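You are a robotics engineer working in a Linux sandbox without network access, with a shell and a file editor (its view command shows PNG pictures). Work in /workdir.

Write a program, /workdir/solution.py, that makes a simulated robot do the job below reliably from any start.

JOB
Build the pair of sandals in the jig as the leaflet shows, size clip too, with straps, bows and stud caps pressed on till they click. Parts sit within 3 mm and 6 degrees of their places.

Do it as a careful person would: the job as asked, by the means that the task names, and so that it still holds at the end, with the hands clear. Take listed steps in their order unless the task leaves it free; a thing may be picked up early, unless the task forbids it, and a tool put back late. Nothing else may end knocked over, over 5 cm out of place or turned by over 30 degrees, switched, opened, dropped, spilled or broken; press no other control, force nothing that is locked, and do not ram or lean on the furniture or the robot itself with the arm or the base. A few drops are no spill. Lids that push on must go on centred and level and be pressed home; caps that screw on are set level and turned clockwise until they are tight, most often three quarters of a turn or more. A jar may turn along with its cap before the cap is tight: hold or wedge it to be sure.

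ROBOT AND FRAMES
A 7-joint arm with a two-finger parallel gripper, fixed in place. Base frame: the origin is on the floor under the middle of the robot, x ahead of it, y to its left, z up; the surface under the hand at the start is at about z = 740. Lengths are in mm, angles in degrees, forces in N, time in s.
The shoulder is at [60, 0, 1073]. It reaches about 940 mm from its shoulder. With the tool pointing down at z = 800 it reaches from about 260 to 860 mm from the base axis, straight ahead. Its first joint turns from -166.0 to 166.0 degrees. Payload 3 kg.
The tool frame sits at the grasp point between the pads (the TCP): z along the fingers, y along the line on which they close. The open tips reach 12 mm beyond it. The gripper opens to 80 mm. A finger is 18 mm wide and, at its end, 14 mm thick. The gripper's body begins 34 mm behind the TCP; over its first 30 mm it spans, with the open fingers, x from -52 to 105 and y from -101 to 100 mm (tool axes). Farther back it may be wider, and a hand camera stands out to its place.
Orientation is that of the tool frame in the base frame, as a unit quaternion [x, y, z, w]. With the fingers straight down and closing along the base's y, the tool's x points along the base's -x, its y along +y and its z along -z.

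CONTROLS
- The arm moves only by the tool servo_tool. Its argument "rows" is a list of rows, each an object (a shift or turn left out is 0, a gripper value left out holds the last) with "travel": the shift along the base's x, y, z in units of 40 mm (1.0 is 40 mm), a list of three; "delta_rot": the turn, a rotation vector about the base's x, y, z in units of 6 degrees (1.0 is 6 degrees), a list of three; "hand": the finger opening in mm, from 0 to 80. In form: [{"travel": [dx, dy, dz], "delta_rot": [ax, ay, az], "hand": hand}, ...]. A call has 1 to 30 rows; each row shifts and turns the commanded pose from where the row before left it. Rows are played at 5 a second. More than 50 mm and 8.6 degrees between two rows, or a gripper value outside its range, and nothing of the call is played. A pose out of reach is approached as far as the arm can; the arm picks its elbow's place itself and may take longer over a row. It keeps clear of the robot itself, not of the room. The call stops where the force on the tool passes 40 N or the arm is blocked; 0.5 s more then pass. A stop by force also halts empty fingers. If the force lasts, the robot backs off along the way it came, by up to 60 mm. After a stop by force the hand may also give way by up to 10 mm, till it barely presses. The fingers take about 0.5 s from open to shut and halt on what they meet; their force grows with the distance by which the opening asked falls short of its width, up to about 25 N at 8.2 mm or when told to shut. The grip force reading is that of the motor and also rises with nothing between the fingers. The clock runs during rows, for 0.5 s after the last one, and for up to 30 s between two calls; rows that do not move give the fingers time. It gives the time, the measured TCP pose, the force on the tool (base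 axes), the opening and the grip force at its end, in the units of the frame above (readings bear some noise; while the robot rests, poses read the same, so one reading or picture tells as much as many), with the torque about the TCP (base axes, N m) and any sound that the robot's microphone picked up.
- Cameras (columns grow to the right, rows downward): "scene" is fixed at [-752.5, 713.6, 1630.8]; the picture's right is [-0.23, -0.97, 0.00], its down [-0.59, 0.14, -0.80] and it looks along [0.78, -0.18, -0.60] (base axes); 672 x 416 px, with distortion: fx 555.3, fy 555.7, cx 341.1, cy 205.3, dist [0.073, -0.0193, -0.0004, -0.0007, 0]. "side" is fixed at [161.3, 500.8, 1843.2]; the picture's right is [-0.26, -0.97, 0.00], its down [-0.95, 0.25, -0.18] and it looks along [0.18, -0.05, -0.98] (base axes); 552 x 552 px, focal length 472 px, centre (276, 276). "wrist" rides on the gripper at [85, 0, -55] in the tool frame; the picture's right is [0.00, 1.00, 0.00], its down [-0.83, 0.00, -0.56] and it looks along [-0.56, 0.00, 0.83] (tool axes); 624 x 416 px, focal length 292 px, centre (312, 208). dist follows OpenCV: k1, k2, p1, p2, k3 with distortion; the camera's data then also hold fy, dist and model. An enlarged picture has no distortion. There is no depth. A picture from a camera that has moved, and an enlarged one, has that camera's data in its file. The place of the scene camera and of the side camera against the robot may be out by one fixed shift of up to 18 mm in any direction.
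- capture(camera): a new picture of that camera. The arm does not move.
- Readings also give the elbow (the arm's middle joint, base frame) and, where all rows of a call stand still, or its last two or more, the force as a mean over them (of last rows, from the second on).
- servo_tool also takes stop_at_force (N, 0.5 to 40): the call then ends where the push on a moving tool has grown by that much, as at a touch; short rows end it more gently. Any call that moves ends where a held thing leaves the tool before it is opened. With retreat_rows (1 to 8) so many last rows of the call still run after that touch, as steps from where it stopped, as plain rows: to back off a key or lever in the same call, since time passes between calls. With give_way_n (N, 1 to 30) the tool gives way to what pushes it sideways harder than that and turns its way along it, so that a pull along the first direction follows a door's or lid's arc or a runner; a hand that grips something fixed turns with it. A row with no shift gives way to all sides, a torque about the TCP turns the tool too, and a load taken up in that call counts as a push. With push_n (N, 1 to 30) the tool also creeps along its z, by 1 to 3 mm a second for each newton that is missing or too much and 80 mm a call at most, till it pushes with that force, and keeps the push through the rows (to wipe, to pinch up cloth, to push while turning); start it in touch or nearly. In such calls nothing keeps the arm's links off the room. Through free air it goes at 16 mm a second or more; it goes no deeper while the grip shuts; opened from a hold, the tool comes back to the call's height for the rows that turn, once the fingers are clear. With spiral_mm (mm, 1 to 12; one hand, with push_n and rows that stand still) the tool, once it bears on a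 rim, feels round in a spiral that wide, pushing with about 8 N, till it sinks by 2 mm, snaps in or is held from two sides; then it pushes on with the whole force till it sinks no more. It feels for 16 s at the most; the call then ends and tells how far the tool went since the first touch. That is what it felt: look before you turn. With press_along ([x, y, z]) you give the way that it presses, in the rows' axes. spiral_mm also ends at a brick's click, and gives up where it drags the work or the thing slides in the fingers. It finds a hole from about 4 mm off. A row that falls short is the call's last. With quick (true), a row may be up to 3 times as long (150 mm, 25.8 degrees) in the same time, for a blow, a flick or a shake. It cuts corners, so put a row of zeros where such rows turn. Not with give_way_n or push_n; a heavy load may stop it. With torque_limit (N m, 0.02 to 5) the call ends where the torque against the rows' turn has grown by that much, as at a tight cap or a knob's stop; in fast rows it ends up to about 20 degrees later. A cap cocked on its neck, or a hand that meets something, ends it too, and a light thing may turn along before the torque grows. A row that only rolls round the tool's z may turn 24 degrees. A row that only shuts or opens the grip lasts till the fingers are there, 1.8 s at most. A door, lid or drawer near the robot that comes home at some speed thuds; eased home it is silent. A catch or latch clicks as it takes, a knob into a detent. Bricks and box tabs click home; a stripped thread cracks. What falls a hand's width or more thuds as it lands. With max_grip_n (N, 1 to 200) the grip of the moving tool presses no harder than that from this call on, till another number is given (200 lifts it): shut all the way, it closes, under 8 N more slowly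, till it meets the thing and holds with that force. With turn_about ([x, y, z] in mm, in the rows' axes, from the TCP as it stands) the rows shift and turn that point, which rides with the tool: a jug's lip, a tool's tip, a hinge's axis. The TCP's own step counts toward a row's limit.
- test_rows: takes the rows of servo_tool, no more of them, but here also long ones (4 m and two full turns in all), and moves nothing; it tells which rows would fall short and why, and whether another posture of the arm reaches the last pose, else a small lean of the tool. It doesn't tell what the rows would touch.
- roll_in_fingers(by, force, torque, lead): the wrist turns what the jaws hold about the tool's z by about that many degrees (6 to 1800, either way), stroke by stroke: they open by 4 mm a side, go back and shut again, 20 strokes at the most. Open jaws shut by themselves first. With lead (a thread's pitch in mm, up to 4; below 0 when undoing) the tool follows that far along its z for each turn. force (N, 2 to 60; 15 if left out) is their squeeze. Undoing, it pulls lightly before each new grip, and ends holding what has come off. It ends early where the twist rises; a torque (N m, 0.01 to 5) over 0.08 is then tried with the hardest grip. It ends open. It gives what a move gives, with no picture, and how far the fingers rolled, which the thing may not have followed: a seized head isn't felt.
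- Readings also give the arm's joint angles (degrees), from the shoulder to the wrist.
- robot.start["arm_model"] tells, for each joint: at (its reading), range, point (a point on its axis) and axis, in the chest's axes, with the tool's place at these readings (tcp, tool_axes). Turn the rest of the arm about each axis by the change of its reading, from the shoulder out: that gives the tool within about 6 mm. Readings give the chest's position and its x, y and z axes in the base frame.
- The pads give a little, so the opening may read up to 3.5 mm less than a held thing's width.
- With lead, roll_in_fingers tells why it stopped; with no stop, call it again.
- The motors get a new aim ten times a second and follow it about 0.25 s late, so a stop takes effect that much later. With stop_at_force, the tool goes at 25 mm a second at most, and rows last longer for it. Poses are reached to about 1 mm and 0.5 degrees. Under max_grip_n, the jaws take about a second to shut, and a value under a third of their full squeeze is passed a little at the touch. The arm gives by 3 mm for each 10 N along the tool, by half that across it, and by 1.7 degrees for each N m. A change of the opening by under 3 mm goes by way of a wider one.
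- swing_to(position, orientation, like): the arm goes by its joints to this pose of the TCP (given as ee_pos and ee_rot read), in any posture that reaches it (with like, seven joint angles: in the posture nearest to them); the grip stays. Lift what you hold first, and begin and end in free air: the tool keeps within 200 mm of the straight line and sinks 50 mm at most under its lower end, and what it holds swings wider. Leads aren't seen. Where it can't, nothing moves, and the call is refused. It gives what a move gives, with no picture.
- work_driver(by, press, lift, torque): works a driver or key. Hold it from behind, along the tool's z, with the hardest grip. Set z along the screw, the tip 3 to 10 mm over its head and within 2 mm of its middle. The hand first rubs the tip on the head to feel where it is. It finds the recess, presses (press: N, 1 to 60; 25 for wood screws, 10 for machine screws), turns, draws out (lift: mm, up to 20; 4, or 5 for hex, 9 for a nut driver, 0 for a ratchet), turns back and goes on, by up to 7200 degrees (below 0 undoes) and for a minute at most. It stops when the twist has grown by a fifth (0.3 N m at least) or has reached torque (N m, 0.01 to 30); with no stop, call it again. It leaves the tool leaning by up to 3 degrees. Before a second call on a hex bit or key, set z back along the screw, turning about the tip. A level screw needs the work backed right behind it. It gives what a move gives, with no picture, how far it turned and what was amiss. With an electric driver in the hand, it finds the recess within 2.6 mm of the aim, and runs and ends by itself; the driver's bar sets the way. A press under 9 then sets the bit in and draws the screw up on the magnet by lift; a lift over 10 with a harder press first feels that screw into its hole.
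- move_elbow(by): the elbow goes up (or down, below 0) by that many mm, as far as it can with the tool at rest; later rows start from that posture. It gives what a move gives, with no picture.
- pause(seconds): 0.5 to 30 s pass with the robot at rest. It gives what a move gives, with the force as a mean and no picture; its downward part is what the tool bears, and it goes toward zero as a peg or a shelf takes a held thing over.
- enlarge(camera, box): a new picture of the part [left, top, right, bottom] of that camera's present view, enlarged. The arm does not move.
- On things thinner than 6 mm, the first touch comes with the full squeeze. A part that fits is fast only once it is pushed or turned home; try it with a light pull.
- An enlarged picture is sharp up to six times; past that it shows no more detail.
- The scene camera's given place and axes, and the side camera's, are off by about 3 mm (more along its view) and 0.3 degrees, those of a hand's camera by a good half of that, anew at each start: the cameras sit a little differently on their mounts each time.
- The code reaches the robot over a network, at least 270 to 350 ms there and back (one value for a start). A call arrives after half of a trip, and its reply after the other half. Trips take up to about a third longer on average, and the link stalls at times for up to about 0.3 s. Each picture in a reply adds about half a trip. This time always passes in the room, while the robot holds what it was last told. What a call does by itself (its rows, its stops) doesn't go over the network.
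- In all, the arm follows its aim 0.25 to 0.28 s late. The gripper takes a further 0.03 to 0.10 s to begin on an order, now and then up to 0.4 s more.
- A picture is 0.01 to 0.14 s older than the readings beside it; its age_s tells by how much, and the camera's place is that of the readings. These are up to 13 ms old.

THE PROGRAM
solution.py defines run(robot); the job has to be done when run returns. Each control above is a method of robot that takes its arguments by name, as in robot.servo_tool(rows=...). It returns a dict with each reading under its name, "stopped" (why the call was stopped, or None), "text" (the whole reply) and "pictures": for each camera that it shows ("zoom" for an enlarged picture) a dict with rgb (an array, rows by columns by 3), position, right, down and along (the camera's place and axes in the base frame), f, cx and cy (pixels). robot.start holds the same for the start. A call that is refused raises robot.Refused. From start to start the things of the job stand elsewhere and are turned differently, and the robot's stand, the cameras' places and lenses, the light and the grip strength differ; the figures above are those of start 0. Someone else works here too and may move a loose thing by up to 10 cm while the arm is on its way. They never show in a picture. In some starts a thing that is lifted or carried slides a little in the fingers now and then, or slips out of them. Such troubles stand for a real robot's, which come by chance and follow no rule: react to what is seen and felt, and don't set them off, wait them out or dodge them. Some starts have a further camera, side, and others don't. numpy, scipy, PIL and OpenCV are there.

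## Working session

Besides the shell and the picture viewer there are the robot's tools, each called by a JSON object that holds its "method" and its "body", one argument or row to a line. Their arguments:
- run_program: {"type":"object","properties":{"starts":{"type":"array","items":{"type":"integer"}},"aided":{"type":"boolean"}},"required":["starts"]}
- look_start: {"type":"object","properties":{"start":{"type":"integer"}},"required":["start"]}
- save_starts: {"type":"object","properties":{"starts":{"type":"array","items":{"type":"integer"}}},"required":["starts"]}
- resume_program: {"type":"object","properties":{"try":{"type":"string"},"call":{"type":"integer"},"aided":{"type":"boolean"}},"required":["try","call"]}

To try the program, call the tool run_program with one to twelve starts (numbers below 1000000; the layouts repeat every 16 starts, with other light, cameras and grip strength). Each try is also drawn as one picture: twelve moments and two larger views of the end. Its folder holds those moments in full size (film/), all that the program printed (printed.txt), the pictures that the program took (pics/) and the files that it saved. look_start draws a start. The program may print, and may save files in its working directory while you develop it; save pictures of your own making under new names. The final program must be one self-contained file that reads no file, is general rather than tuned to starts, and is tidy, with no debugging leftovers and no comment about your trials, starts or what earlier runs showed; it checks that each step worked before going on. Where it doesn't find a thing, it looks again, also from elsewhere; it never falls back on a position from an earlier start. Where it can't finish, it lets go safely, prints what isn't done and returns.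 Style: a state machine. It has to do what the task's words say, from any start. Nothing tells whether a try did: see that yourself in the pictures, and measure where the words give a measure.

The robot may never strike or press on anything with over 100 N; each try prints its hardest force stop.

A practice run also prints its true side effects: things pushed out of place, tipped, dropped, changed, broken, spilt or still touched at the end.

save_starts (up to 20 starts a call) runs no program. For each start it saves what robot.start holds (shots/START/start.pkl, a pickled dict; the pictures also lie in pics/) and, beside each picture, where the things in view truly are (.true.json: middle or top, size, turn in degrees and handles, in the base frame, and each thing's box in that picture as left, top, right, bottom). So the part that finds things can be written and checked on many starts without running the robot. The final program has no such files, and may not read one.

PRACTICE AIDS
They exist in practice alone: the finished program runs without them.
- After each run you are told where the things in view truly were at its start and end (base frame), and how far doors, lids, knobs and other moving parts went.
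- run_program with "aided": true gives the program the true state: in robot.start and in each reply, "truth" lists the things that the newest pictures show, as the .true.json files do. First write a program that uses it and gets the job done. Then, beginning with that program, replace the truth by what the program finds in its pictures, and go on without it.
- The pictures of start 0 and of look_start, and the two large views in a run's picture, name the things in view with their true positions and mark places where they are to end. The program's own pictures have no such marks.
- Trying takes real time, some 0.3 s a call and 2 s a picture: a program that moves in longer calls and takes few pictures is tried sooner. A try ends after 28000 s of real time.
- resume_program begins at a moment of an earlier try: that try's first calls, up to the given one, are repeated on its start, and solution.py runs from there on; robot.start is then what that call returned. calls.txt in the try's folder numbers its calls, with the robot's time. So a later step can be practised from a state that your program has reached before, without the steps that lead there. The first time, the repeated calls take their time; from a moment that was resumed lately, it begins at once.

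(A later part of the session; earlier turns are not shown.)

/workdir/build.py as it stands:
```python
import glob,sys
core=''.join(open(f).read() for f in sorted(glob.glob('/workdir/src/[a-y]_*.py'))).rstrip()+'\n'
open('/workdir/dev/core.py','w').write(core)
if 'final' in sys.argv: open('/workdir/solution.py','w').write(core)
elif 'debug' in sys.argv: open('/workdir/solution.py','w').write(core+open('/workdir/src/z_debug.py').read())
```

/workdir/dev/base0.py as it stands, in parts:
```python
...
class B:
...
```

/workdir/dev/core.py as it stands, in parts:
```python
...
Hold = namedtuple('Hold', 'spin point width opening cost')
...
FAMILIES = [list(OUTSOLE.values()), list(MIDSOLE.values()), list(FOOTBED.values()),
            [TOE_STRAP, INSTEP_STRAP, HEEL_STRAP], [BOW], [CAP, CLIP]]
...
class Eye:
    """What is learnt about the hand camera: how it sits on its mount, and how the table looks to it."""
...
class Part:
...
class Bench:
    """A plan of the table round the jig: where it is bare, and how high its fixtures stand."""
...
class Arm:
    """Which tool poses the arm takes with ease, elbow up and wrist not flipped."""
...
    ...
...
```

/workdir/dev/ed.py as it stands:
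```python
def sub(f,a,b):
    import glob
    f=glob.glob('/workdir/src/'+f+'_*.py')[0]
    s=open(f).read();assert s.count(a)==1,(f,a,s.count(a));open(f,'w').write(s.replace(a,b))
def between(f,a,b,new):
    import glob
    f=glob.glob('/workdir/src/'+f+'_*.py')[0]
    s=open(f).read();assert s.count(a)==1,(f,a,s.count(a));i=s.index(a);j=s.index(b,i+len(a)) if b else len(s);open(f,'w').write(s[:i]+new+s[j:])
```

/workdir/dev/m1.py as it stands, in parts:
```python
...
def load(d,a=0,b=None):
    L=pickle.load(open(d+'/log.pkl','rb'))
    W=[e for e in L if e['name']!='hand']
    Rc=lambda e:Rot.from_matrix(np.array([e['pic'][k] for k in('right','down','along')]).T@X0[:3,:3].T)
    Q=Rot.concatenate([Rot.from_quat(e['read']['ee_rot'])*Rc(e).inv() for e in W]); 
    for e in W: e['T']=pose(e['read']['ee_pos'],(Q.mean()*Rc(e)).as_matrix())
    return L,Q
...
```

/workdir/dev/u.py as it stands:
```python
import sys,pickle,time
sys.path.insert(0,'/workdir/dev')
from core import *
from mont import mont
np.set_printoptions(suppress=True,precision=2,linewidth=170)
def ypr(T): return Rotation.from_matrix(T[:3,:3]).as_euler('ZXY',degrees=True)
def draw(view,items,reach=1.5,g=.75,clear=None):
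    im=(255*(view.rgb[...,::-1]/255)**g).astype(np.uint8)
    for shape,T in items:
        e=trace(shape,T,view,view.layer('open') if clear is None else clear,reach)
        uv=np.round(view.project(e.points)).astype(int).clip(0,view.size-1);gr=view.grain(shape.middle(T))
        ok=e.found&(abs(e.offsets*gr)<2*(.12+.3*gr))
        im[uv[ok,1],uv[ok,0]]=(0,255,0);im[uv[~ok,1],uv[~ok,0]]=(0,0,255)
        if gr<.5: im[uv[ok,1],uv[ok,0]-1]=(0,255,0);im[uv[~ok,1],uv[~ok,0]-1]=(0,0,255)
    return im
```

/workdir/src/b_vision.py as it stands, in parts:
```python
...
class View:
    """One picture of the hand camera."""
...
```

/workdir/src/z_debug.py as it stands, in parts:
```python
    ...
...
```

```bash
    """The part is no longer between the fingers."""


class Hand:
    """Moves the tool and takes pictures; poses are kept in the frame of the hand camera's readings."""

    STILL = {'travel': [0, 0, 0]}

    def __init__(self, robot):
        self.robot, self.eye, self.arm = robot, Eye(), Arm(robot.start)
        self.offset, self.twist, self.pictures = np.zeros(3), np.zeros(3), 0
        self.sounds, self.held_width = [], None
        self.note(robot.start)
        self.lens = self.register(robot.start['pictures']['wrist'])

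    def note(self, reading):
        self.reading, self.opening = reading, reading['grip_width']
        self.measured = pose(reading['ee_pos'], Rotation.from_quat(reading['ee_rot']).as_matrix())
        self.frame = pose(self.offset) @ about(self.measured[:3, 3], turn(*self.twist)) @ self.measured
        if reading.get('heard'):
            self.sounds.append(str(reading['heard']))

    def register(self, picture):
        view = View(picture, self.eye, self.opening)
        self.pictures += 1
        gain = max(1 / self.pictures, .12)
        self.offset += gain * (view.tool[:3, 3] - self.measured[:3, 3] - self.offset)
        self.twist += gain * (turn_between(self.measured, view.tool) - self.twist)
        self.frame = view.tool
        return view

    def heard(self, *words):
        return any(word in sound for sound in self.sounds for word in words)

    def look(self, point=None, radius=None):
        """A picture; of just the surroundings of a point, if one is given."""
        size = self.lens.size
        middle, half = size / 2, size / 2
        if point is not None:
            local = apply(inv(self.frame @ CAMERA @ self.eye.mount), point)
            depth = max(local[2], 20)
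            half = half * np.clip(self.lens.focal * radius * norm(local) / depth ** 2 / half[1], 1 / 6, 1)
            middle = np.clip(local[:2] / depth * self.lens.focal + self.lens.middle, half, size - half)
        frame = np.round(np.r_[middle - half, middle + half]).astype(int).tolist()
        return self.register(self.robot.enlarge(camera='wrist', box=frame)['pictures']['zoom'])

    def play(self, rows, **options):
        self.note(self.robot.servo_tool(rows=rows, **options))
        if self.held_width and self.opening < .5 * self.held_width:
            self.held_width = None
            raise Slipped('it slipped from the fingers')
        return self.reading['stopped']

    def rows(self, frames):
        """Rows from the present pose through the frames, in whole millimetres as the arm takes them."""
        frames = np.array([self.frame, *frames])
        steps = np.diff(np.round(frames[:, :3, 3] - frames[0, :3, 3]), axis=0)
        return [{'travel': (step / 40).tolist(), 'delta_rot': (angle / 6).tolist()}
                for step, angle in zip(steps, turn_between(frames[:-1], frames[1:]))]

    def follow(self, corners, step=38., guard=None):
        """Goes straight from pose to pose. With a guard, tells whether that much force ended the move."""
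        frames = [self.frame]
        for corner in corners:
            start = frames[-1]
            travel, angle = corner[:3, 3] - start[:3, 3], turn_between(start, corner)
            count = int(np.ceil(max(norm(travel) / step, norm(angle) / 7.5, 1)))
            share = np.arange(1, count + 1)[:, None] / count
            frames += list(pose(share * travel) @ about(start[:3, 3], turn(*(share * angle).T)) @ start)
        frames = frames[1:] + frames[-1:]
        for first in range(0, len(frames), 30):
            if not self.near(frames[first], 46, 8.5):
                raise Trouble('the arm fell short')
            if self.play(self.rows(frames[first:first + 30]), **({'stop_at_force': guard} if guard else {})):
                if guard:
                    return True
                self.play([self.STILL] * 2)
                raise Trouble('the arm was stopped')
        return False

    def near(self, goal, distance, angle):
        return (abs(goal[:3, 3] - self.frame[:3, 3]).max() < distance
                and abs(turn_between(self.frame, goal)).max() < angle)

    def settle(self, goal):
        """Comes as near to a pose close by as the arm's steps allow."""
        for attempt in range(3):
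            if self.near(goal, .55 + .12 * attempt, .3 + .08 * attempt):
                break
            self.follow([goal], 10)
        if not self.near(goal, 2, 1.5):
            raise Trouble('the arm fell short')

    def travel(self, goal, terrain, load=None):
        """Goes up, over everything and down to the goal."""
        path = self.arm.sweep(self.frame, goal)
        floor = path[:, 2, 3] + terrain.lift_to_pass(path, load)
        line = np.linspace(max(path[0, 2, 3], floor[0]), max(path[-1, 2, 3], floor[-1]), len(path))
        heights = np.maximum(line, ndimage.maximum_filter1d(floor, 3))
        path[:, 2, 3] = np.minimum(np.maximum.accumulate(heights), np.maximum.accumulate(heights[::-1])[::-1])
        rise = [path[0]] * 2 if path[0, 2, 3] > self.frame[2, 3] + 1 else []
        sink = [path[-1], goal] if path[-1, 2, 3] > goal[2, 3] + 1 else []
        self.follow([*rise, *path[1:], *sink])
        if not self.near(goal, 12, 6):
            raise Trouble('the arm fell short')

    def can_reach(self, goal):
        """Asks the robot whether it gets to the goal by way of a pose above it."""
        path = self.arm.sweep(shift(z=max(goal[2, 3] + 70 - self.frame[2, 3], 0)) @ self.frame, shift(z=70) @ goal)
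        path = path[np.unique(np.linspace(0, len(path) - 1, 12).astype(int))]
        try:
            return 'would fall short' not in self.robot.test_rows(rows=self.rows([*path, goal]))
        except self.robot.Refused:
            return False

    def spread(self, opening):
        self.held_width = None
        if abs(opening - self.opening) > 2:
            self.play([{'hand': float(opening)}, self.STILL])

    def pinch(self, width):
        """Shuts the fingers and tells whether something of that width is between them."""
        self.play([{'hand': 0}, self.STILL, self.STILL])
        self.held_width = width if -4 < self.opening - width < 2.5 else None
        return bool(self.held_width)

    def rise(self, height, step=12., guard=None):
        return self.follow([pose(way_out(self.frame) * height) @ self.frame], step, guard)

    def aiming(self, camera, bearing, pitch):
        """Tool poses that put the camera at a place; a pitch of 34 degrees has it look straight down."""
        tools = turn(z=bearing) @ DOWN @ turn(y=pitch)
        return pose(camera - apply(tools, CAMERA[:3, 3])) @ tools

    def within_reach(self, tool):
        """The pose, drawn toward easy reach as far as is needed."""
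        offset = (tool[:3, 3] - self.arm.shoulder) * (1, 1, 0)
        tools = pose(np.outer(np.linspace(0, 1, 30), 500 * unit(offset) - offset)) @ tool
        return tools[np.argmax(self.arm.strain(tools) < 4)]

    def viewpoints(self, point, radius, count, terrain, variant=0):
        """Tool poses that show a point well, from directions as different as can be."""
        distance = 165 + .8 * radius + 15 * (variant % 3)
        around, slant, pitch, spin = grid(np.arange(0, 360, 30) + 11 * variant, (12, 24, 36, 46), (-12, 0, 15, 30),
                                          (-70, -35, 0, 35, 70))
        bearing = self.arm.bearing(point)
        sights = (turn(z=bearing + around) @ turn(y=slant))[:, :3, 2]
        tools = self.aiming(point + distance * sights, bearing + spin, pitch)
        x, y, z = apply(inv(tools @ CAMERA), point).T
        margin = radius / distance
        costs = self.arm.strain(tools) + ((slant - 34) / 10) ** 2 + abs(spin) / 50 + pitch ** 2 / 900
        good = np.isfinite(costs) & (abs(x / z) < 1 - margin) & (y / z > margin - .68) & (y / z < .25 - .7 * margin)
        good[good] = terrain.lift_to_pass(tools[good]) < 0
        tools, sights = tools[good], sights[good]
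        costs = costs[good] + 6 * terrain.hides(point, point + distance * sights)
        chosen = []
        for _ in range(min(count, len(tools))):
            last = chosen[-1] if chosen else self.frame
            best = np.argmin(costs + norm(turn_between(tools, last), axis=1) / 60)
            chosen.append(tools[best])
            costs = costs + 14 * np.exp(-(norm(sights - sights[best], axis=1) / .7) ** 2)
        return chosen

E
cat > src/e_machine.py <<'E'

# ---------------------------------------------------------------- the state machine

class State(Enum):
    FIND_JIG = auto()
    CALIBRATE = auto()
    SURVEY = auto()
    CHOOSE = auto()
    LOCATE = auto()
    PICK = auto()
    LAY_DOWN = auto()
    CARRY = auto()
    INSERT = auto()
    VERIFY = auto()
    RECOVER = auto()
    PARK = auto()
    DONE = auto()


def describe(step):
    return f"{'left' if step.side == LEFT else 'right'} {step.shape.name}"


def report(*words):
    print(*words)


class Builder:
    """One method for each state; each does its work and gives the next state."""

    TABLE = 740.
    GOOD_FIT = .45
    TRIES_PER_STEP = 14
    NUDGES = [(0, 0), (0, 0), (1, 0), (-1, 0), (0, 1), (0, -1), (2, 0), (-2, 0)]

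    def __init__(self, robot):
        self.robot, self.hand = robot, Hand(robot)
        self.bench = None
        self.loose, self.built = [], {}
        self.part = self.hold = self.in_hand = self.planner = None
        self.to_seat = False
        self.tries = self.surveys = self.troubles = 0

    def run(self):
        state = State.FIND_JIG
        while state is not State.DONE:
            try:
                state = getattr(self, state.name.lower())()
            except (Trouble, self.robot.Refused) as trouble:
                report(f'{state.name.lower()}: {trouble}')
                self.troubles += 1
                state = State.DONE if state is State.PARK else State.RECOVER if self.troubles < 40 else State.PARK
        left = [describe(step) for step in STEPS if (step.shape, step.side) not in self.built]
        report('Not done: ' + ', '.join(left) if left else 'Both sandals are built.')

    # ------------------------------------------------------------ what is known

    @property
    def step(self):
        return next((step for step in STEPS if (step.shape, step.side) not in self.built), None)

    def seat(self, step):
        """Where a step's part belongs, by the last sight of the part that takes it."""
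        if step.host is JIG:
            return self.bench.jig @ step.seat
        if (step.host, step.side) in self.built:
            return self.built[step.host, step.side].frame @ step.seat
        return self.seat(next(s for s in STEPS if s.shape is step.host and s.side == step.side)) @ step.seat

    def terrain(self, without=None):
        return Terrain(self.bench, [part for part in [*self.loose, *self.built.values()] if part is not without])

    def lookalikes(self, part):
        """The solids of other things that a part's outline could be mixed up with."""
        return solids_of(other for other in self.built.values()
                         if other is not part and other.shape.colour == part.shape.colour)

    def views_of(self, point, radius, count, part=None):
        hand, terrain, views = self.hand, self.terrain(), []
        for tool in hand.viewpoints(point, radius, count, self.terrain(part), self.tries - 1):
            hand.travel(tool, terrain)
            hand.spread(80)
            views.append(hand.look(point, radius))
        return views

    # ------------------------------------------------------------ getting to know the bench

    def find_jig(self):
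        hand = self.hand
        first = hand.arm.bearing(hand.frame[:3, 3])
        hand.spread(80)
        hand.rise(max(self.TABLE + 380 - hand.frame[2, 3], 1), 38)
        views = []
        for bearing in first + np.array([0, 35, -35, 70, -70, 105, -105]):
            camera = hand.arm.shoulder * (1, 1, 0) + apply(turn(z=bearing), (450, 0, self.TABLE + 500))
            hand.follow(hand.arm.sweep(hand.frame, hand.aiming(camera, bearing, 18))[1:])
            views.append(hand.look())
            pixels = np.vstack([view.rgb[view.layer('open') > 0][::7] for view in views])
            bright = cv2.threshold(pixels[:, 0].copy(), 0, 1, cv2.THRESH_OTSU)[0]
            hand.eye.table_colour = np.median(pixels[pixels[:, 0] > bright], axis=0)
            match = find_jig(views[-1], self.TABLE)
            if match and match.score > .6 and sample(views[-1].layer('open'), views[-1].project(match.frame[:3, 3])):
                self.bench = Bench(match.frame)
                return State.CALIBRATE
        self.tries += 1
        return State.FIND_JIG if self.tries < 2 else State.PARK

    def calibrate(self):
        hand, jig, terrain, views = self.hand, self.bench.jig, self.terrain(), []
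        middle = apply(jig, (0, 0, JIG_TOP))
        bearing = hand.arm.bearing(middle)
        for spin, pitch, distance in ((0, 30, 400), (-70, 5, 300), (-60, 34, 250), (0, 0, 290), (0, 30, 240),
                                      (75, 34, 250), (80, 5, 300), (150, 30, 330)):
            sight = apply(turn(z=bearing + spin) @ DOWN @ turn(y=pitch + 10 - 34), UP)
            hand.travel(hand.within_reach(hand.aiming(middle - distance * sight, bearing + spin, pitch)), terrain)
            views.append(hand.look(middle, 150 if views else 400))
        strips = apply(jig, np.column_stack(grid(range(-90, 91, 4), [*range(-200, -120, 4), *range(120, 160, 4)], 0)))
        pixels = views[0].project(strips)
        pixels = pixels[sample(views[0].layer('open'), pixels, False) > 0]
        hand.eye.table_colour = np.median(sample(views[0].rgb, pixels), axis=0)
        jig = calibrate(hand.eye, jig, views)
        if refine(JIG, jig, views, LEVEL, 1).score < .6:
            hand.eye.mount, self.bench = np.eye(4), None
            raise Trouble('the jig does not fit its pictures')
        self.bench = Bench(jig)
        return State.SURVEY

    def survey(self):
        """Looks over the whole bench, from other places each time, and lists the loose parts."""
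        hand, bench, terrain, views = self.hand, self.bench, self.terrain(), []
        dx, dy, height = [(0, 0, 330), (40, -35, 350), (-45, 25, 310)][self.surveys % 3]
        stations = [(x, -190, 20) for x in (-330, -110, 110, 330)] + [(x, 10, 10) for x in (330, 110, -110, -330)]
        for x, y, pitch in stations:
            tool = hand.aiming(np.array([x + dx, y + dy, height]), 90, pitch)
            hand.travel(hand.within_reach(bench.jig @ tool), terrain)
            hand.spread(80)
            views.append(hand.look())
        self.surveys += 1
        bench.chart_table(views)
        before, self.loose = self.loose, []
        for family in FAMILIES:
            wanted = sum(step.shape in family and (step.shape, step.side) not in self.built for step in STEPS)
            if not wanted:
                continue
            search = Search(views, bench.table, self.lookalikes(Part(family[0], None)))
            for match in search.find(family, bench.jig[:3, 3], 620, 3, bench.may_hold)[:wanted]:
                part = Part(match.shape, match.frame)
                same = [old for old in before if old.shape in family and norm(old.middle - part.middle) < 5]
                self.loose.append(same[0] if same and same[0].sure else part)
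        bench.chart_fixtures(views, [*self.loose, *self.built.values()])
        return State.CHOOSE

    # ------------------------------------------------------------ picking

    def choose(self):
        """Takes the next step's part, after anything that lies on the jig."""
        step = self.step
        self.tries += 1
        if step is None or self.tries > self.TRIES_PER_STEP:
            return State.PARK
        kin = [part for part in self.loose
               if part.shape is step.shape or part.shape in family_of(step.shape) and not part.sure]
        if not kin:
            return State.SURVEY
        self.part = min(kin, key=lambda part: (part.failures + 1.5 * (part.shape is not step.shape),
                                               norm(part.middle - self.seat(step)[:3, 3])))
        in_way = [part for part in self.loose if part is not self.part and part.failures < 2
                  and (self.bench.on_jig(part) or self.part.failures > 1 and self.crowds(part, self.part))]
        self.to_seat = not in_way
        self.part = in_way[0] if in_way else self.part
        return State.LOCATE

    @staticmethod
    def crowds(part, other):
        return not part.shape.side and norm(part.middle - other.middle) < part.shape.radius + other.shape.radius + 25

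    def locate(self):
        """Looks at the chosen part closely, to learn what it is and just how it lies."""
        part = self.part
        views = self.views_of(part.middle, part.shape.radius + 14, 3, part)
        search = Search(views, self.bench.table, self.lookalikes(part))
        match = max((search.match(shape, part.middle, 12 if shape.radius < 25 else 4) for shape in family_of(part.shape)),
                    key=lambda match: match.score)
        if match.score < self.GOOD_FIT:
            report(f'The {part.shape.name} is not where it was seen.')
            part.sure = False
            return State.SURVEY
        moved = norm(match.shape.middle(match.frame) - part.middle) > 10
        part.shape, part.frame, part.sure = match.shape, match.frame, True
        return State.CHOOSE if moved or self.to_seat and part.shape is not self.step.shape else State.PICK

    def pick(self):
        hand, part, shape = self.hand, self.part, self.part.shape
        step = next(s for s in STEPS if s.shape is shape and ((s.shape, s.side) not in self.built or s.side == RIGHT))
        self.planner = Planner(hand.arm, self.terrain(part), shape, self.seat(step), hand.can_reach)
        grip, self.to_seat = self.planner.choose(part.frame, self.to_seat)
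        part.failures += 1
        if grip is None:
            report(f'There is no way to grip the {shape.name} as it lies.')
            return State.CHOOSE
        self.hold, way = grip.hold, way_out(grip.tool)
        tips = apply(grip.tool, Terrain.fingers(grip.hold.opening))[:, 2].min()
        above = pose(way * (apply(part.frame, shape.corners)[:, 2].max() + 8 - tips) / way[2])
        hand.spread(grip.hold.opening)
        hand.travel(above @ grip.tool, self.terrain())
        hand.settle(above @ grip.tool)
        view = hand.look(part.middle, shape.radius + 10)
        if refine(shape, part.frame, [view], [.3] * 6, 1, [view.clear_of(self.lookalikes(part))]).score < .25:
            report(f'The {shape.name} has moved.')
            return State.CHOOSE
        hand.follow([pose(way * 3) @ grip.tool], 4, guard=6)
        hand.follow([grip.tool], 1, guard=5)
        if not hand.near(grip.tool, 2, 1.5):
            raise Trouble('the fingers met something')
        if not hand.pinch(grip.hold.width):
            hand.spread(grip.hold.opening)
            raise Trouble('the fingers did not get the part')
        self.in_hand = self.centred(inv(hand.frame) @ grip.tool @ inv(grip.grasp))
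        self.loose.remove(part)
        if hand.rise(16, 3, guard=14):
            hand.spread(grip.hold.opening)
            raise Trouble('the part does not come free')
        return State.CARRY if self.to_seat else State.LAY_DOWN

    def centred(self, in_hand):
        """A part's pose in the tool frame once the pads have squared and centred it."""
        axis = (in_hand @ turn(z=self.hold.spin))[:3, 1]
        point = apply(in_hand, self.hold.point)
        return shift(y=-point[1]) @ about(point, turn(*tipping(axis, np.array([0, np.sign(axis[1]), 0])))) @ in_hand

    def measure_in_hand(self):
        """Looks how the part sits between the fingers; it may have slid or swung since the last look."""
        hand, shape = self.hand, self.part.shape
        view = hand.look(shape.middle(hand.frame @ self.in_hand), shape.radius + 8)
        clear = [view.clear_of(self.lookalikes(self.part), fingers=shape.radius > 25)]

        def fit(in_hand, spread, reach):
            return refine(shape, view.tool @ in_hand, [view], spread, reach, clear, view.tool[:3, :3])

        best = fit(self.in_hand, (.25, .4, .25, .4, .7, .7), 1.5)
        point = apply(self.in_hand, self.hold.point)
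        starts = [self.in_hand] + [about(point, turn(y=angle)) @ self.in_hand for angle in (-30, -12, 12, 30)]
        starts += [shift(x, 0, z) @ self.in_hand for x, z in ((0, 5), (0, -5), (5, 0), (-5, 0))]
        slid = max((fit(start, (4, .5, 4, 1, 10, 1.5), 4) for start in starts), key=lambda match: match.score)
        if slid.score > best.score + .04:
            best = slid
        if best.score > .3:
            self.in_hand = inv(view.tool) @ best.frame
        return best.score > .3

    def carry_to(self, tool):
        self.hand.travel(tool, self.terrain(), apply(self.in_hand, self.part.shape.skin))

    def lay_down(self):
        """Lays the held part on a free piece of table, to be gripped anew."""
        hand, part = self.hand, self.part
        self.measure_in_hand()
        tool = self.planner.lay_down([Grip(0, self.hold, hand.frame, inv(self.in_hand))])[2]
        if tool is None:
            tool = part.frame @ inv(self.in_hand)
        frame = tool @ self.in_hand
        self.carry_to(shift(z=14) @ tool)
        self.measure_in_hand()
        tool = frame @ inv(self.in_hand)
        hand.follow([shift(z=10) @ tool], 5, guard=6)
        hand.follow([shift(z=-1) @ tool], 1, guard=3)
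        part.frame = hand.frame @ self.in_hand
        self.loose.append(part)
        self.let_go()
        part.failures = 0
        return State.CHOOSE

    def let_go(self):
        self.hand.spread(self.hold.opening)
        self.hand.rise(30)

    # ------------------------------------------------------------ seating

    def carry(self):
        """Brings the part over its seat, if the grip still allows it to be seated."""
        self.measure_in_hand()
        tool = self.planner.seated_tool(inv(self.in_hand), self.hold, 1.5)
        if tool is None:
            return State.LAY_DOWN
        self.carry_to(shift(z=self.step.depth + 12) @ tool)
        return State.INSERT

    def insert(self):
        """Lines the part up by sight and presses it in; where it rides up, lifts it and tries a little aside."""
        hand, step = self.hand, self.step
        for attempt, nudge in enumerate(self.NUDGES):
            if not self.measure_in_hand():
                break
            seat = step.shape.twin_nearest(self.seat(step), hand.frame @ self.in_hand)
            across = hand.frame[:3, 1]
            tool = pose(nudge[0] * np.cross(across, UP) + nudge[1] * across) @ seat @ inv(self.in_hand)
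            if self.terrain().lift_to_grip(tool[None], self.hold)[0][0] > 2 or np.isinf(hand.arm.strain(tool)):
                break
            hand.settle(shift(z=step.depth + 4) @ tool)
            if self.press(tool[2, 3], 7 if attempt == 0 else 9):
                self.part.frame = hand.frame @ self.in_hand
                self.built[step.shape, step.side] = self.part
                self.let_go()
                return State.VERIFY
            hand.follow([shift(z=tool[2, 3] + step.depth + 8 - hand.frame[2, 3]) @ hand.frame], 3, guard=14)
        return State.LAY_DOWN

    def press(self, home, force):
        """Pushes straight down; tells whether the part went home, with its click if it has one."""
        hand, step = self.hand, self.step
        hand.sounds.clear()
        for guard in (force, force + 4):
            hand.follow([shift(z=home - 1 - guard / 2 - hand.frame[2, 3]) @ hand.frame], 1, guard)
            short = hand.frame[2, 3] - home
            if hand.heard('snap', 'click') or not step.clicks and short < 1.5:
                return True
            if short > step.depth - 1:
                break
        return False

    def verify(self):
        """Looks at the sandal: is the new part in its place, and just where do its parts stand now?"""
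        part = self.part
        side = next(side for (_, side), other in self.built.items() if other is part)
        views = self.views_of(apply(self.bench.jig @ POCKET[side], (0, -3, 28)), 84, 2)
        steps = [step for step in STEPS if step.side == side and (step.shape, side) in self.built]
        top_sole = [step for step in steps if step.shape.side][-1]
        for step in steps:
            shape, other = step.shape, self.built[step.shape, side]
            if shape.side and step is not top_sole:
                continue
            in_front = solids_of(p for p in self.built.values() if p is not other and not p.shape.side
                                 and (shape.radius > 25 or p.shape.colour == shape.colour))
            clear = [view.clear_of(in_front) for view in views]
            seat = self.seat(step)
            spread = (1, 1, .5, .3, .3, 1) if shape.side else (1, 1, 1, 3, 2, 3)
            match = refine(shape, seat if other is part else other.frame, views, spread, 2.5, clear)
            distance, angle = shape.apart(match.frame, seat)
            if match.score > .4 and distance < 2.5 and angle < 5:
                other.frame = match.frame
            elif other is part:
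                report(f'The {describe(step)} is not in its place.')
                del self.built[shape, side]
                self.loose.append(part)
                return State.CHOOSE
        self.tries = 0
        return State.CHOOSE

    # ------------------------------------------------------------ ending

    def recover(self):
        """After trouble: frees the hand and looks at everything afresh."""
        hand = self.hand
        hand.rise(40, 6, guard=20)
        if hand.held_width:
            return State.LAY_DOWN
        return State.FIND_JIG if self.bench is None else State.SURVEY if self.surveys else State.CALIBRATE

    def park(self):
        hand = self.hand
        if hand.held_width:
            hand.follow([shift(z=self.bench.table - hand.frame[2, 3]) @ hand.frame], 2, guard=3)
            self.let_go()
        if self.bench:
            clear = self.bench.jig @ hand.aiming(np.array([0, -230, 330]), 90, 0)
            hand.travel(hand.within_reach(clear), self.terrain())
        return State.DONE


def run(robot):
    Builder(robot).run()
E
cat > src/z_debug.py <<'E'


# ======== debug wrapper (development only)
import pickle as _pk, time as _tm, traceback as _tb, os as _os
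np.set_printoptions(suppress=True,precision=2,linewidth=200)
def _ypr(T):
    import warnings
    with warnings.catch_warnings():
        warnings.simplefilter('ignore'); return Rotation.from_matrix(T[:3,:3]).as_euler('ZXY',degrees=True)
def _p(T): return f'{T[:3,3]} {_ypr(T)}'
_run=run
def run(robot):
    cv2.setNumThreads(1)
    out=open('out.txt','w'); log=open('log.pkl','wb'); t0=_tm.time(); G=globals(); N=dict(call=0,view=0,truth=robot.start.get('truth'))
    def say(*a): print(*a,file=out); out.flush()
    def dump(kind,**k): _pk.dump(dict(kind=kind,call=N['call'],**k),log); log.flush()
    class Proxy:
        start=robot.start; Refused=robot.Refused
        def __getattr__(s,n):
            def f(**k):
                r=getattr(robot,n)(**k); N['call']+=1
                if r.get('truth') and n=='enlarge': N['truth']=r['truth']
                if n=='servo_tool':
                    known={'stopped','text','clock','ee_pos','ee_rot','wrist_force','mean force','ft_torque','grip_width','grasp_force','joint angles','elbow',"joints allow a turn about the tool's z of",'chest position','chest axes','truth','pictures'}
                    ex={a[:28]:str(b)[:48] for a,b in r.items() if a not in known}
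                    if ex or norm(r['wrist_force'])>4: say('    c%d'%N['call'],ex,'F',r['wrist_force'],'w',r['grip_width'],r['ee_pos'])
                    dump('move',rows=k,read={a:b for a,b in r.items() if a not in('pictures','truth','text')})
                if n=='test_rows' and 'would fall short' in r: say('    test_rows',r['would fall short'][:200])
                return r
            return f
    def parts(b): return [(p.shape.name,p.shape.side,p.frame,p.sure) for p in b.loose],[(p.shape.name,p.shape.side,p.frame,k[1]) for k,p in b.built.items()]
    def wrap_(cls,name,after=None,before=None):
        f=getattr(cls,name)
        def g(s,*a,**k):
            x=before(s,*a,**k) if before else None
            r=f(s,*a,**k)
            if after: after(s,r,x,*a,**k)
            return r
        setattr(cls,name,g)
    def tr(b,shape,T):
        if not N['truth']: return ''
        c=shape.middle(T)-b.hand.offset; t=min(N['truth'],key=lambda t:norm(t['centre']-c)+1000*(shape.name not in t['name'])); return f"truth d={t['centre']-c} yaw {t['yaw']} tilt {t['tilt']}"
    for st in State:
        if st is State.DONE: continue
        def before(s,st=st):
            if st is not State.CHOOSE: say(f"[c{N['call']} v{N['view']} {_tm.time()-t0:.0f}s] {st.name}",s.step and describe(s.step),'|',s.part and s.part.shape.name,'try',s.tries)
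            dump('state',name=st.name,parts=parts(s),part=s.part and (s.part.shape.name,s.part.shape.side,s.part.frame),jig=s.bench and s.bench.jig,mount=s.hand.eye.mount,colour=s.hand.eye.table_colour,view=N['view'],in_hand=s.in_hand,hold=s.hold and tuple(s.hold),offset=s.hand.offset,twist=s.hand.twist,to_seat=s.to_seat)
        def after(s,r,x,st=st):
            if st is State.CALIBRATE: say('  jig',_p(s.bench.jig),'mount',_p(s.hand.eye.mount),s.hand.eye.table_colour,'offset',s.hand.offset,s.hand.twist)
            if st is State.SURVEY:
                say('  '+' | '.join(f'{p.shape.name[:6]}{p.shape.side or ""} {apply(s.bench.to_jig,p.middle).round().astype(int)} t{norm(tipping(UP,p.frame[:3,2])):.0f}' for p in s.loose),'leaflet',s.bench.leaflet is not None)
                dump('bench',fixed=s.bench.fixed.astype(np.float16),usable=s.bench.usable,pegs=s.bench.pegs)
            if st is State.LOCATE: say('  ->',s.part.shape.name,s.part.shape.side,_p(s.part.frame),N.pop('m',''),tr(s,s.part.shape,s.part.frame))
        wrap_(Builder,st.name.lower(),after,before)
    def seen(s,v,x,pic):
        dump('view',n=N['view'],pic={k:(cv2.imencode('.png',a)[1] if k=='rgb' else a) for k,a in pic.items()},opening=s.opening,truth=N['truth']); N['view']+=1
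    wrap_(Hand,'register',seen)
    wrap_(Search,'match',lambda s,r,x,sh,*a:N.__setitem__('m',(N.get('m','') if len(s.views)<6 else '')+(f' {sh.name[:6]}{sh.side or ""}:{r.score:.2f}' if len(s.views)<6 else '')))
    def chosen(s,r,x,*a):
        g=r[0]; say('  grip',g and (f'cost {g.cost:.1f} spin {g.hold.spin} pad {apply(inv(g.grasp),g.hold.point)} lean {norm(tipping(-UP,g.tool[:3,2])):.0f} strain {s.arm.strain(g.tool):.1f}'),'direct',r[1],'%.1fs'%(_tm.time()-x))
    wrap_(Planner,'choose',chosen,lambda *a:_tm.time())
    _ref=G['refine']; R=[]
    def refine_(*a,**k):
        m=_ref(*a,**k); R.append(m); del R[:-30]; return m
    G['refine']=refine_
    def inh(s,r,x,*a):
        sh=s.part.shape; say(f"  v{N['view']-1} in hand {r} {R[0].score:.2f}/{max(m.score for m in R):.2f} moved",sh.middle(s.in_hand)-sh.middle(x),turn_between(x,s.in_hand),'w',s.hand.opening,tr(s,sh,s.hand.frame@s.in_hand)); dump('inhand',view=N['view']-1,before=x,after=s.in_hand)
    wrap_(Builder,'measure_in_hand',inh,lambda s,*a:(R.clear(),s.in_hand)[1])
    def pressed(s,r,x,home,*a):
        seat=s.seat(s.step); say(f'  press {r} short {s.hand.frame[2,3]-home:.1f}',s.hand.sounds,'aim err',x,'end',(inv(seat)@s.hand.frame@s.in_hand)[:3,3],'lean %.0f'%norm(tipping(-UP,s.hand.frame[:3,2])),np.round(s.hand.reading['joint angles']).astype(int))
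    wrap_(Builder,'press',pressed,lambda s,*a:(inv(s.seat(s.step))@s.hand.frame@s.in_hand)[:2,3])
    def verified(s,r,x):
        o=[]
        for m in R:
            st=min((t for t in STEPS if t.shape is m.shape),key=lambda t:norm(s.seat(t)[:3,3]-m.frame[:3,3])); D=inv(s.seat(st))@m.frame
            o.append(f'{m.shape.name[:4]} {m.score:.2f} {D[:3,3].round(1)} {turn_between(np.eye(4),D).round(1)}')
        say('  seen',' | '.join(o[:1]+o[1:][-1:]))
    wrap_(Builder,'verify',verified,lambda s:R.clear())
    def report_(*w): print(*w); say('!!',*w)
    G['report']=report_
    dump('start',start={k:v for k,v in robot.start.items() if k!='pictures'})
    try: _run(Proxy())
    except Exception: say(_tb.format_exc()); print(_tb.format_exc()[-600:])
    say('end %.0fs calls %d'%(_tm.time()-t0,N['call']))
E
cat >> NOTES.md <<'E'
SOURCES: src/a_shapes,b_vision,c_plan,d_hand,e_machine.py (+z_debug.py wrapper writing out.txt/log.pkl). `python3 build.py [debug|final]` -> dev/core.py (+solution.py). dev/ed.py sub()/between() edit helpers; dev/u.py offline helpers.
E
cat > dev/t_plan.py <<'E'
from u import *
import warnings;warnings.simplefilter('ignore')
ims=[]
for s in map(int,sys.argv[1:]):
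    L=pickle.load(open(f'runs/009_start{s}/log.pkl','rb'));eye=Eye();arm=Arm(pickle.load(open(f'shots/{s}/start.pkl','rb')))
    V=[View(e['pic'],eye,80) for e in L[1:7]]
    px=np.concatenate([v.rgb[:290:3,::3].reshape(-1,3) for v in V]);t=cv2.threshold(px[:,0].copy(),0,1,cv2.THRESH_OTSU)[0];eye.table_colour=np.median(px[px[:,0]>t],0)
    j=find_jig(V[3],740);jig=calibrate(eye,j.frame,V);t=time.time()
    b=Builder.__new__(Builder);b.bench=bench=Bench(jig);b.built={};bench.chart_table(V);t1=time.time()
    b.loose=[Part(m.shape,m.frame) for f,n in zip(FAMILIES,(2,2,2,6,2,3)) for m in Search(V,bench.table).find(f,jig[:3,3],620,3,bench.may_hold)[:n]];t2=time.time()
    bench.chart_fixtures(V,b.loose);T=b.terrain();print(s,len(b.loose),t1-t,t2-t1,time.time()-t2)
    im=cv2.applyColorMap(np.clip(T.exact*2.2,0,255).astype(np.uint8),cv2.COLORMAP_JET);im[bench.usable==0]//=2
    for p in T.free_spots(35,arm.shoulder): cv2.circle(im,tuple(bench.cells(p).astype(int).tolist()),8,(255,255,255))
    ims.append(im[::-1].copy())
    for p in b.loose:
        if p.shape.radius<25: p.frame=shift(*p.middle[:2],bench.table)@turn(z=np.degrees(np.arctan2(p.frame[1,0],p.frame[0,0])))
    o=[]
    for st in STEPS:
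        c=[p for p in b.loose if p.shape is st.shape] or [p for p in b.loose if p.shape in family_of(st.shape)]
        if not c: o.append('missing');continue
        p=c[0];t=time.time();P=Planner(arm,b.terrain(p),st.shape,b.seat(st),lambda T:True);g,d=P.choose(p.frame,True)
        o.append(f"{st.shape.name[:5]} "+(f"{g.cost:.0f} l{norm(tipping(-UP,g.tool[:3,2])):.0f} {'' if d else 'VIA'}" if g else 'NONE')+(' %.1fs'%(time.time()-t) if time.time()-t>1 else ''))
        b.loose.remove(p);b.built[st.shape,st.side]=Part(st.shape,b.seat(st))
    print(' | '.join(o))
mont(ims)
E
python3 build.py && python3 dev/t_plan.py 0 1 6 9 10 13 14 15
```

```text
0 15 0.603644609451294 7.730964183807373 0.1223905086517334
outso 7 l5  | outso 6 l5  | midso 2 l6  | missing | footb 7 l5  | missing | toe s 5 l25  | toe s 1 l10  | inste 0 l0  | inste 1 l0  | heel  3 l24  | heel  NONE | bow 4 l10  | bow 6 l5  | stud  4 l0  | stud  5 l10  | size  8 l10 
1 16 0.48670387268066406 6.184015512466431 0.11881566047668457
outso 6 l0  | outso 6 l5  | midso NONE | midso NONE | footb NONE | missing | toe s 7 l25  | toe s 0 l0  | inste 10 l27  | inste 5 l19  | heel  NONE | heel  NONE | bow 8 l5 VIA | bow NONE | stud  4 l0  | stud  5 l10  | size  NONE
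6 17 0.5500507354736328 7.496429443359375 0.13456201553344727
outso 5 l0  | outso 5 l0  | midso NONE | midso NONE | footb NONE | footb 5 l5  | toe s 18 l35  | toe s NONE | inste 0 l5  | inste 0 l0  | heel  NONE | heel  4 l3  | bow 8 l15  | bow NONE | stud  4 l0  | stud  4 l5  | size  5 l5 
9 16 0.4886891841888428 7.662789583206177 0.11089825630187988
outso 6 l5  | outso 6 l0  | midso 1 l5  | missing | footb 11 l30  | footb 6 l0  | toe s 1 l10  | toe s 3 l15  | inste 0 l0  | inste 0 l0  | heel  3 l1 VIA | heel  NONE | bow 4 l0  | bow 8 l10 VIA | stud  4 l5  | stud  5 l10  | size  5 l10 
10 15 0.47652626037597656 7.165540456771851 0.11649346351623535
outso 6 l0  | outso 5 l0  | missing | missing | footb 5 l5  | footb 4 l0  | toe s 4 l15  | toe s NONE | inste 0 l0  | inste 1 l12  | heel  6 l24  | heel  NONE | bow 8 l0 VIA | bow 10 l5 VIA | stud  5 l0  | stud  5 l5  | size  10 l20 VIA
13 16 0.4913198947906494 7.003117084503174 0.12481069564819336
outso 6 l5  | outso 9 l5  | midso 1 l5  | missing | footb NONE | footb 4 l0  | toe s 1 l10  | toe s 3 l10  | inste NONE | inste 0 l0  | heel  3 l19  | heel  NONE | bow 6 l15  | bow 6 l15  | stud  4 l0  | stud  4 l0  | size  5 l10 
14 15 0.5363161563873291 6.683180570602417 0.11314964294433594
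outso 9 l5  | outso 6 l0  | midso 1 l0  | missing | footb 4 l0  | missing | toe s 1 l5  | toe s 1 l5  | inste 0 l0  | inste 7 l24  | heel  4 l12  | heel  NONE | bow 6 l0 VIA | bow NONE | stud  NONE | stud  10 l20  | size  NONE
15 15 0.4559173583984375 7.237211227416992 0.11768221855163574
outso 6 l0  | outso 5 l0  | missing | missing | footb 5 l5  | footb 4 l0  | toe s 4 l15  | toe s 0 l0  | inste 0 l0  | inste 0 l0  | heel  15 l4  | heel  NONE | bow 7 l10 VIA | bow 6 l15  | stud  5 l10  | stud  9 l0  | size  5 l10 
```

View /workdir/pics/a.png

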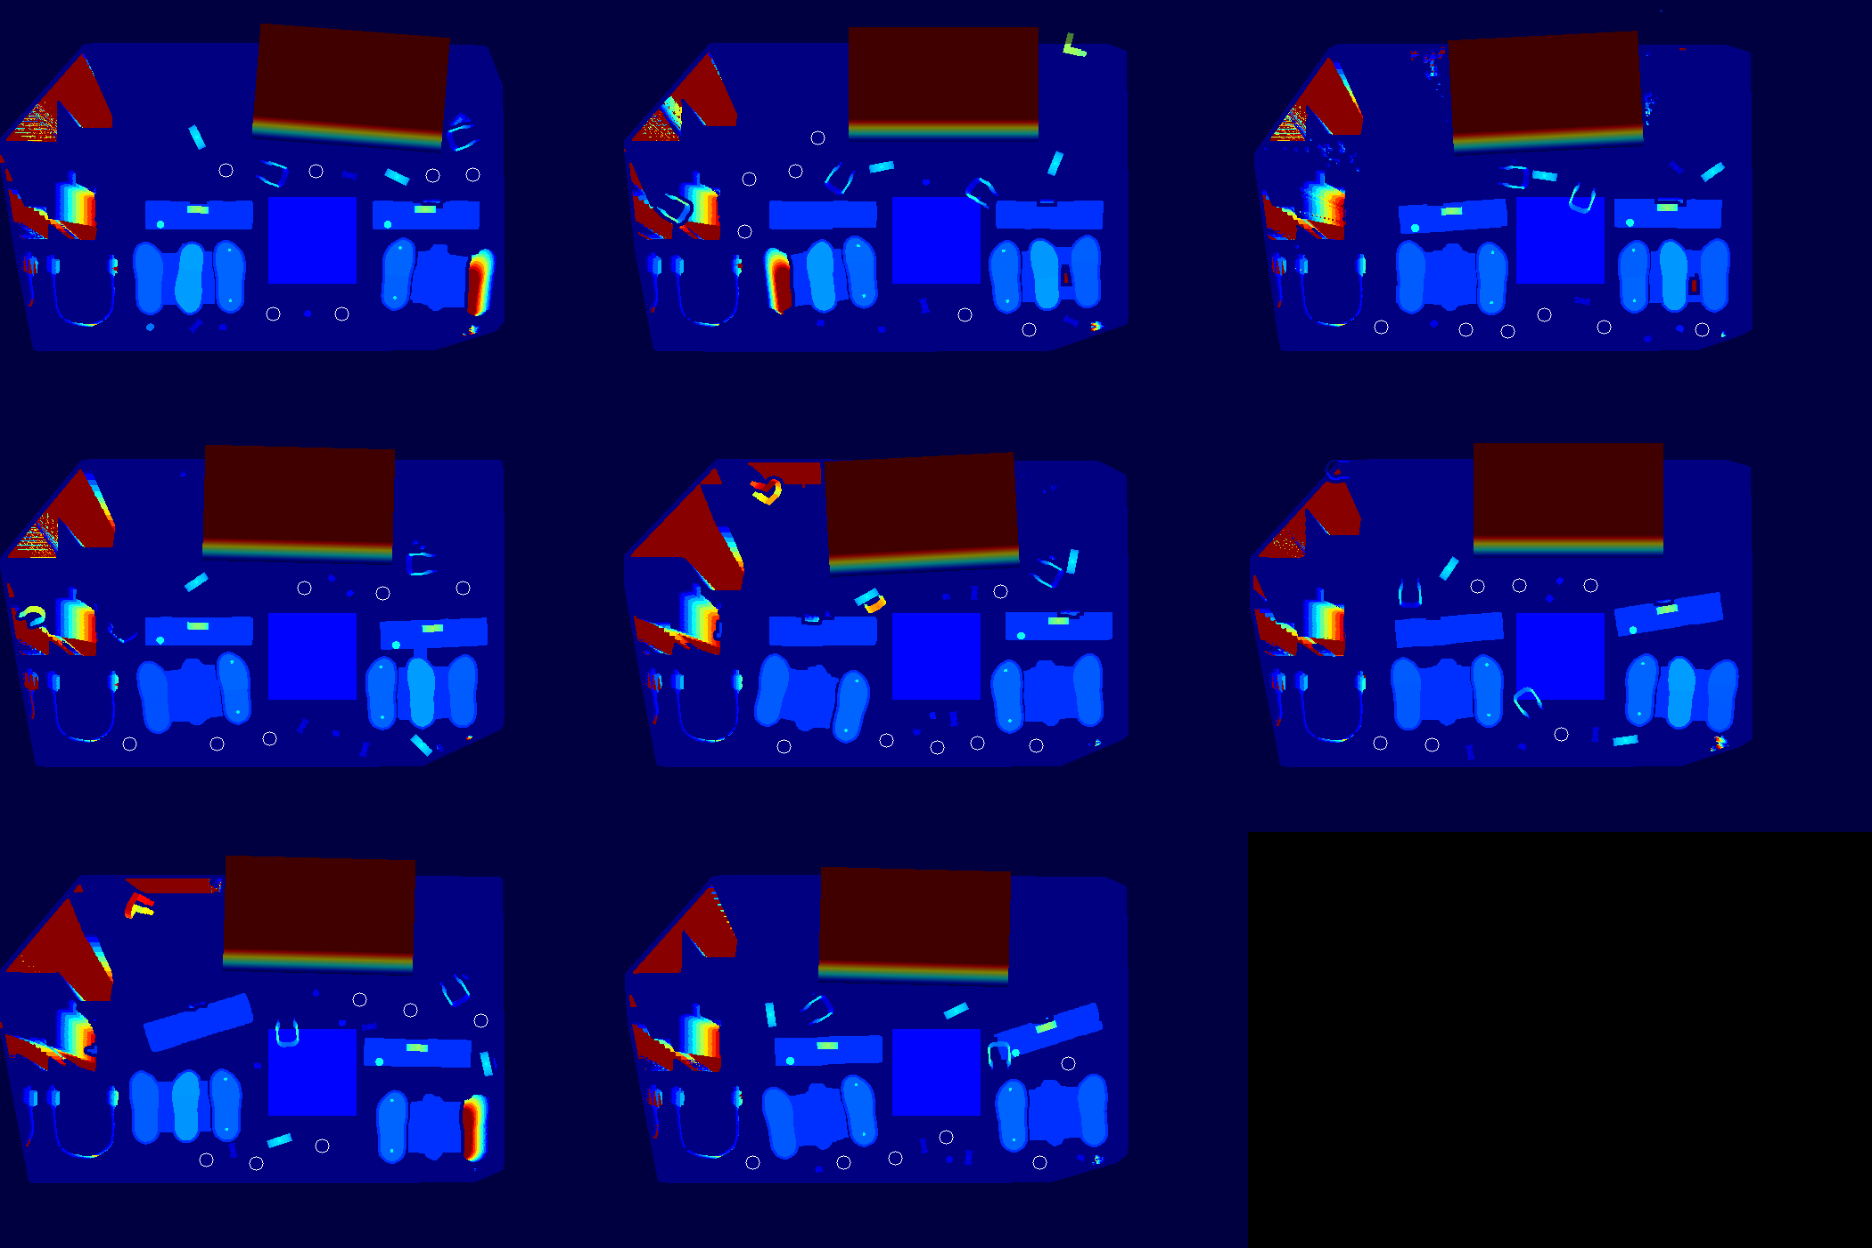

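```bash
cd /workdir && python3 - <<'E'
import sys;sys.path.insert(0,'dev')
from ed import *
sub('z',"    dump('start',","    #EXTRA\n    dump('start',")
s=open('build.py').read().replace("open('/workdir/src/z_debug.py').read())","open('/workdir/src/z_debug.py').read().replace('#EXTRA',sys.argv[2] if len(sys.argv)>2 else ''))");open('build.py','w').write(s)
E
python3 build.py debug "Builder.choose=lambda s:State.DONE"
cat >> dev/u.py <<'E'
import glob,warnings
warnings.simplefilter('ignore')
SH={(s.name,s.side):s for f in FAMILIES for s in f}
class Log:
    def __init__(s,d):
        s.d=glob.glob(f'/workdir/runs/{d}')[0];s.E=[];f=open(s.d+'/log.pkl','rb')
        while 1:
            try: s.E.append(pickle.load(f))
            except Exception: break
        s.states=[e for e in s.E if e['kind']=='state'];s.eye=Eye();s.eye.mount=s.states[-1]['mount'];s.eye.table_colour=s.states[-1]['colour']
        s.raw=[e for e in s.E if e['kind']=='view'];s.start=s.E[0]['start'];s.arm=Arm(s.start);s.jig=s.states[-1]['jig']
    def view(s,n):
        e=s.raw[n];return View({**e['pic'],'rgb':cv2.imdecode(e['pic']['rgb'],1)},s.eye,e['opening'])
    def state(s,call,name=None): return [e for e in s.states if e['call']<=call and name in(None,e['name'])][-1]
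    def builder(s,call,name=None):
        e=s.state(call,name);b=Builder.__new__(Builder);b.bench=Bench(e['jig']);B=[x for x in s.E if x['kind']=='bench' and x['call']<=call]
        if B: b.bench.fixed=B[-1]['fixed'].astype(np.float32);b.bench.usable=B[-1]['usable']
        b.loose=[Part(SH[n,sd],T,su) for n,sd,T,su in e['parts'][0]];b.built={(SH[n,sd],k):Part(SH[n,sd],T) for n,sd,T,k in e['parts'][1]}
        if e['part']:
            b.part=next((p for p in [*b.loose,*b.built.values()] if np.allclose(p.frame,e['part'][2])),Part(SH[e['part'][:2]],e['part'][2]))
        b.in_hand=e['in_hand'];b.hold=e['hold'] and Hold(*e['hold']);b.e=e;return b
E
```

```text
(no output)
```

{"method": "run_program", "body": {
  "starts": [0],
  "aided": true
}}

```text
start 0: the program ran to its end; ended at 70 s after 36 calls; force stops 0; side effects: none; picture: runs/010_start0/film.png
truly, at the start (base frame, mm): rubber outsole middle [377.0, 278.0, 772.0], turned -51.0 degrees; cork midsole middle [43.0, 601.0, 766.0], turned -44.0 degrees; pink footbed middle [490.0, 138.0, 762.0], turned -51.0 degrees; rubber outsole middle [107.0, 539.0, 772.0], turned -44.0 degrees; cork midsole middle [434.0, 208.0, 766.0], turned -51.0 degrees; pink footbed middle [-23.0, 664.0, 762.0], turned -44.0 degrees; size clip middle [171.0, 356.0, 747.0], turned 12.0 degrees; heel strap middle [341.0, 639.0, 748.0], turned 24.0 degrees; instep strap middle [165.0, 698.0, 774.0], turned -45.0 degrees; toe strap middle [281.0, 817.0, 762.0], turned -109.0 degrees; pink bow middle [-26.0, 514.0, 745.0], turned -176.0 degrees; gold stud cap middle [-103.0, 587.0, 746.0], turned -131.0 degrees; heel strap middle [703.0, 394.0, 748.0], turned -115.0 degrees; instep strap middle [525.0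, 337.0, 774.0], turned -45.0 degrees; toe strap middle [533.0, 435.0, 762.0], turned -71.0 degrees; pink bow middle [460.0, 513.0, 745.0], turned -60.0 degrees
truly, at the end (base frame, mm): rubber outsole middle [377.0, 278.0, 772.0], turned -51.0 degrees; cork midsole middle [43.0, 601.0, 766.0], turned -44.0 degrees; pink footbed middle [490.0, 138.0, 762.0], turned -51.0 degrees; rubber outsole middle [107.0, 539.0, 772.0], turned -44.0 degrees; cork midsole middle [434.0, 208.0, 766.0], turned -51.0 degrees; pink footbed middle [-23.0, 664.0, 762.0], turned -44.0 degrees; size clip middle [171.0, 356.0, 747.0], turned 12.0 degrees; heel strap middle [341.0, 639.0, 748.0], turned 24.0 degrees; instep strap middle [165.0, 698.0, 774.0], turned -45.0 degrees; toe strap middle [281.0, 817.0, 762.0], turned -109.0 degrees; pink bow middle [-26.0, 514.0, 745.0], turned -176.0 degrees; gold stud cap middle [-103.0, 587.0, 746.0], turned -131.0 degrees; heel strap middle [703.0, 394.0, 748.0], turned -115.0 degrees; instep strap middle [525.0, 337.0, 774.0], turned -45.0 degrees; toe strap middle [533.0, 435.0, 762.0], turned -71.0 degrees; pink bow middle [460.0, 513.0, 745.0], turned -60.0 degrees
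Not done: left outsole, right outsole, left midsole, right midsole, left footbed, right footbed, left toe strap, right toe strap, left instep strap, right instep strap, left heel strap, right heel strap, left bow, right bow, left stud cap, right stud cap, left size clip
```

```bash
cd /workdir && cat runs/010*/out.txt
```

```text
[c0 v1 0s] FIND_JIG left outsole | None try 0
[c3 v2 4s] CALIBRATE left outsole | None try 0
  jig [296.35 466.82 739.83] [-44.84   0.02  -0.05] mount [-1.45 -1.53 -0.79] [-0.13 -0.11  0.14] [161. 147. 123.] offset [-0.84  0.52 -0.3 ] [-0.1  -0.05 -0.04]
[c19 v10 27s] SURVEY left outsole | None try 0
  outsol1 [-186  -83   31] t0 | outsol-1 [190 -77  31] t0 | midsol1 [279 -87  26] t0 | midsol-1 [-275  -84   26] t0 | footbe-1 [369 -97  22] t0 | footbe1 [-366  -86   22] t0 | heel s [-91 153   7] t49 | toe st [-259  235   22] t0 | toe st [190 145  22] t0 | heel s [339 236   6] t49 | instep [-157  419   29] t71 | instep [253  70  34] t0 | bow [-262 -195    4] t180 | bow [ 83 148   6] t0 | stud c [-202 -198    3] t163 | stud c [ -11 -168    9] t90 | stud c [-369 -197    4] t90 leaflet True
!! Not done: left outsole, right outsole, left midsole, right midsole, left footbed, right footbed, left toe strap, right toe strap, left instep strap, right instep strap, left heel strap, right heel strap, left bow, right bow, left stud cap, right stud cap, left size clip
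end 57s calls 36
```

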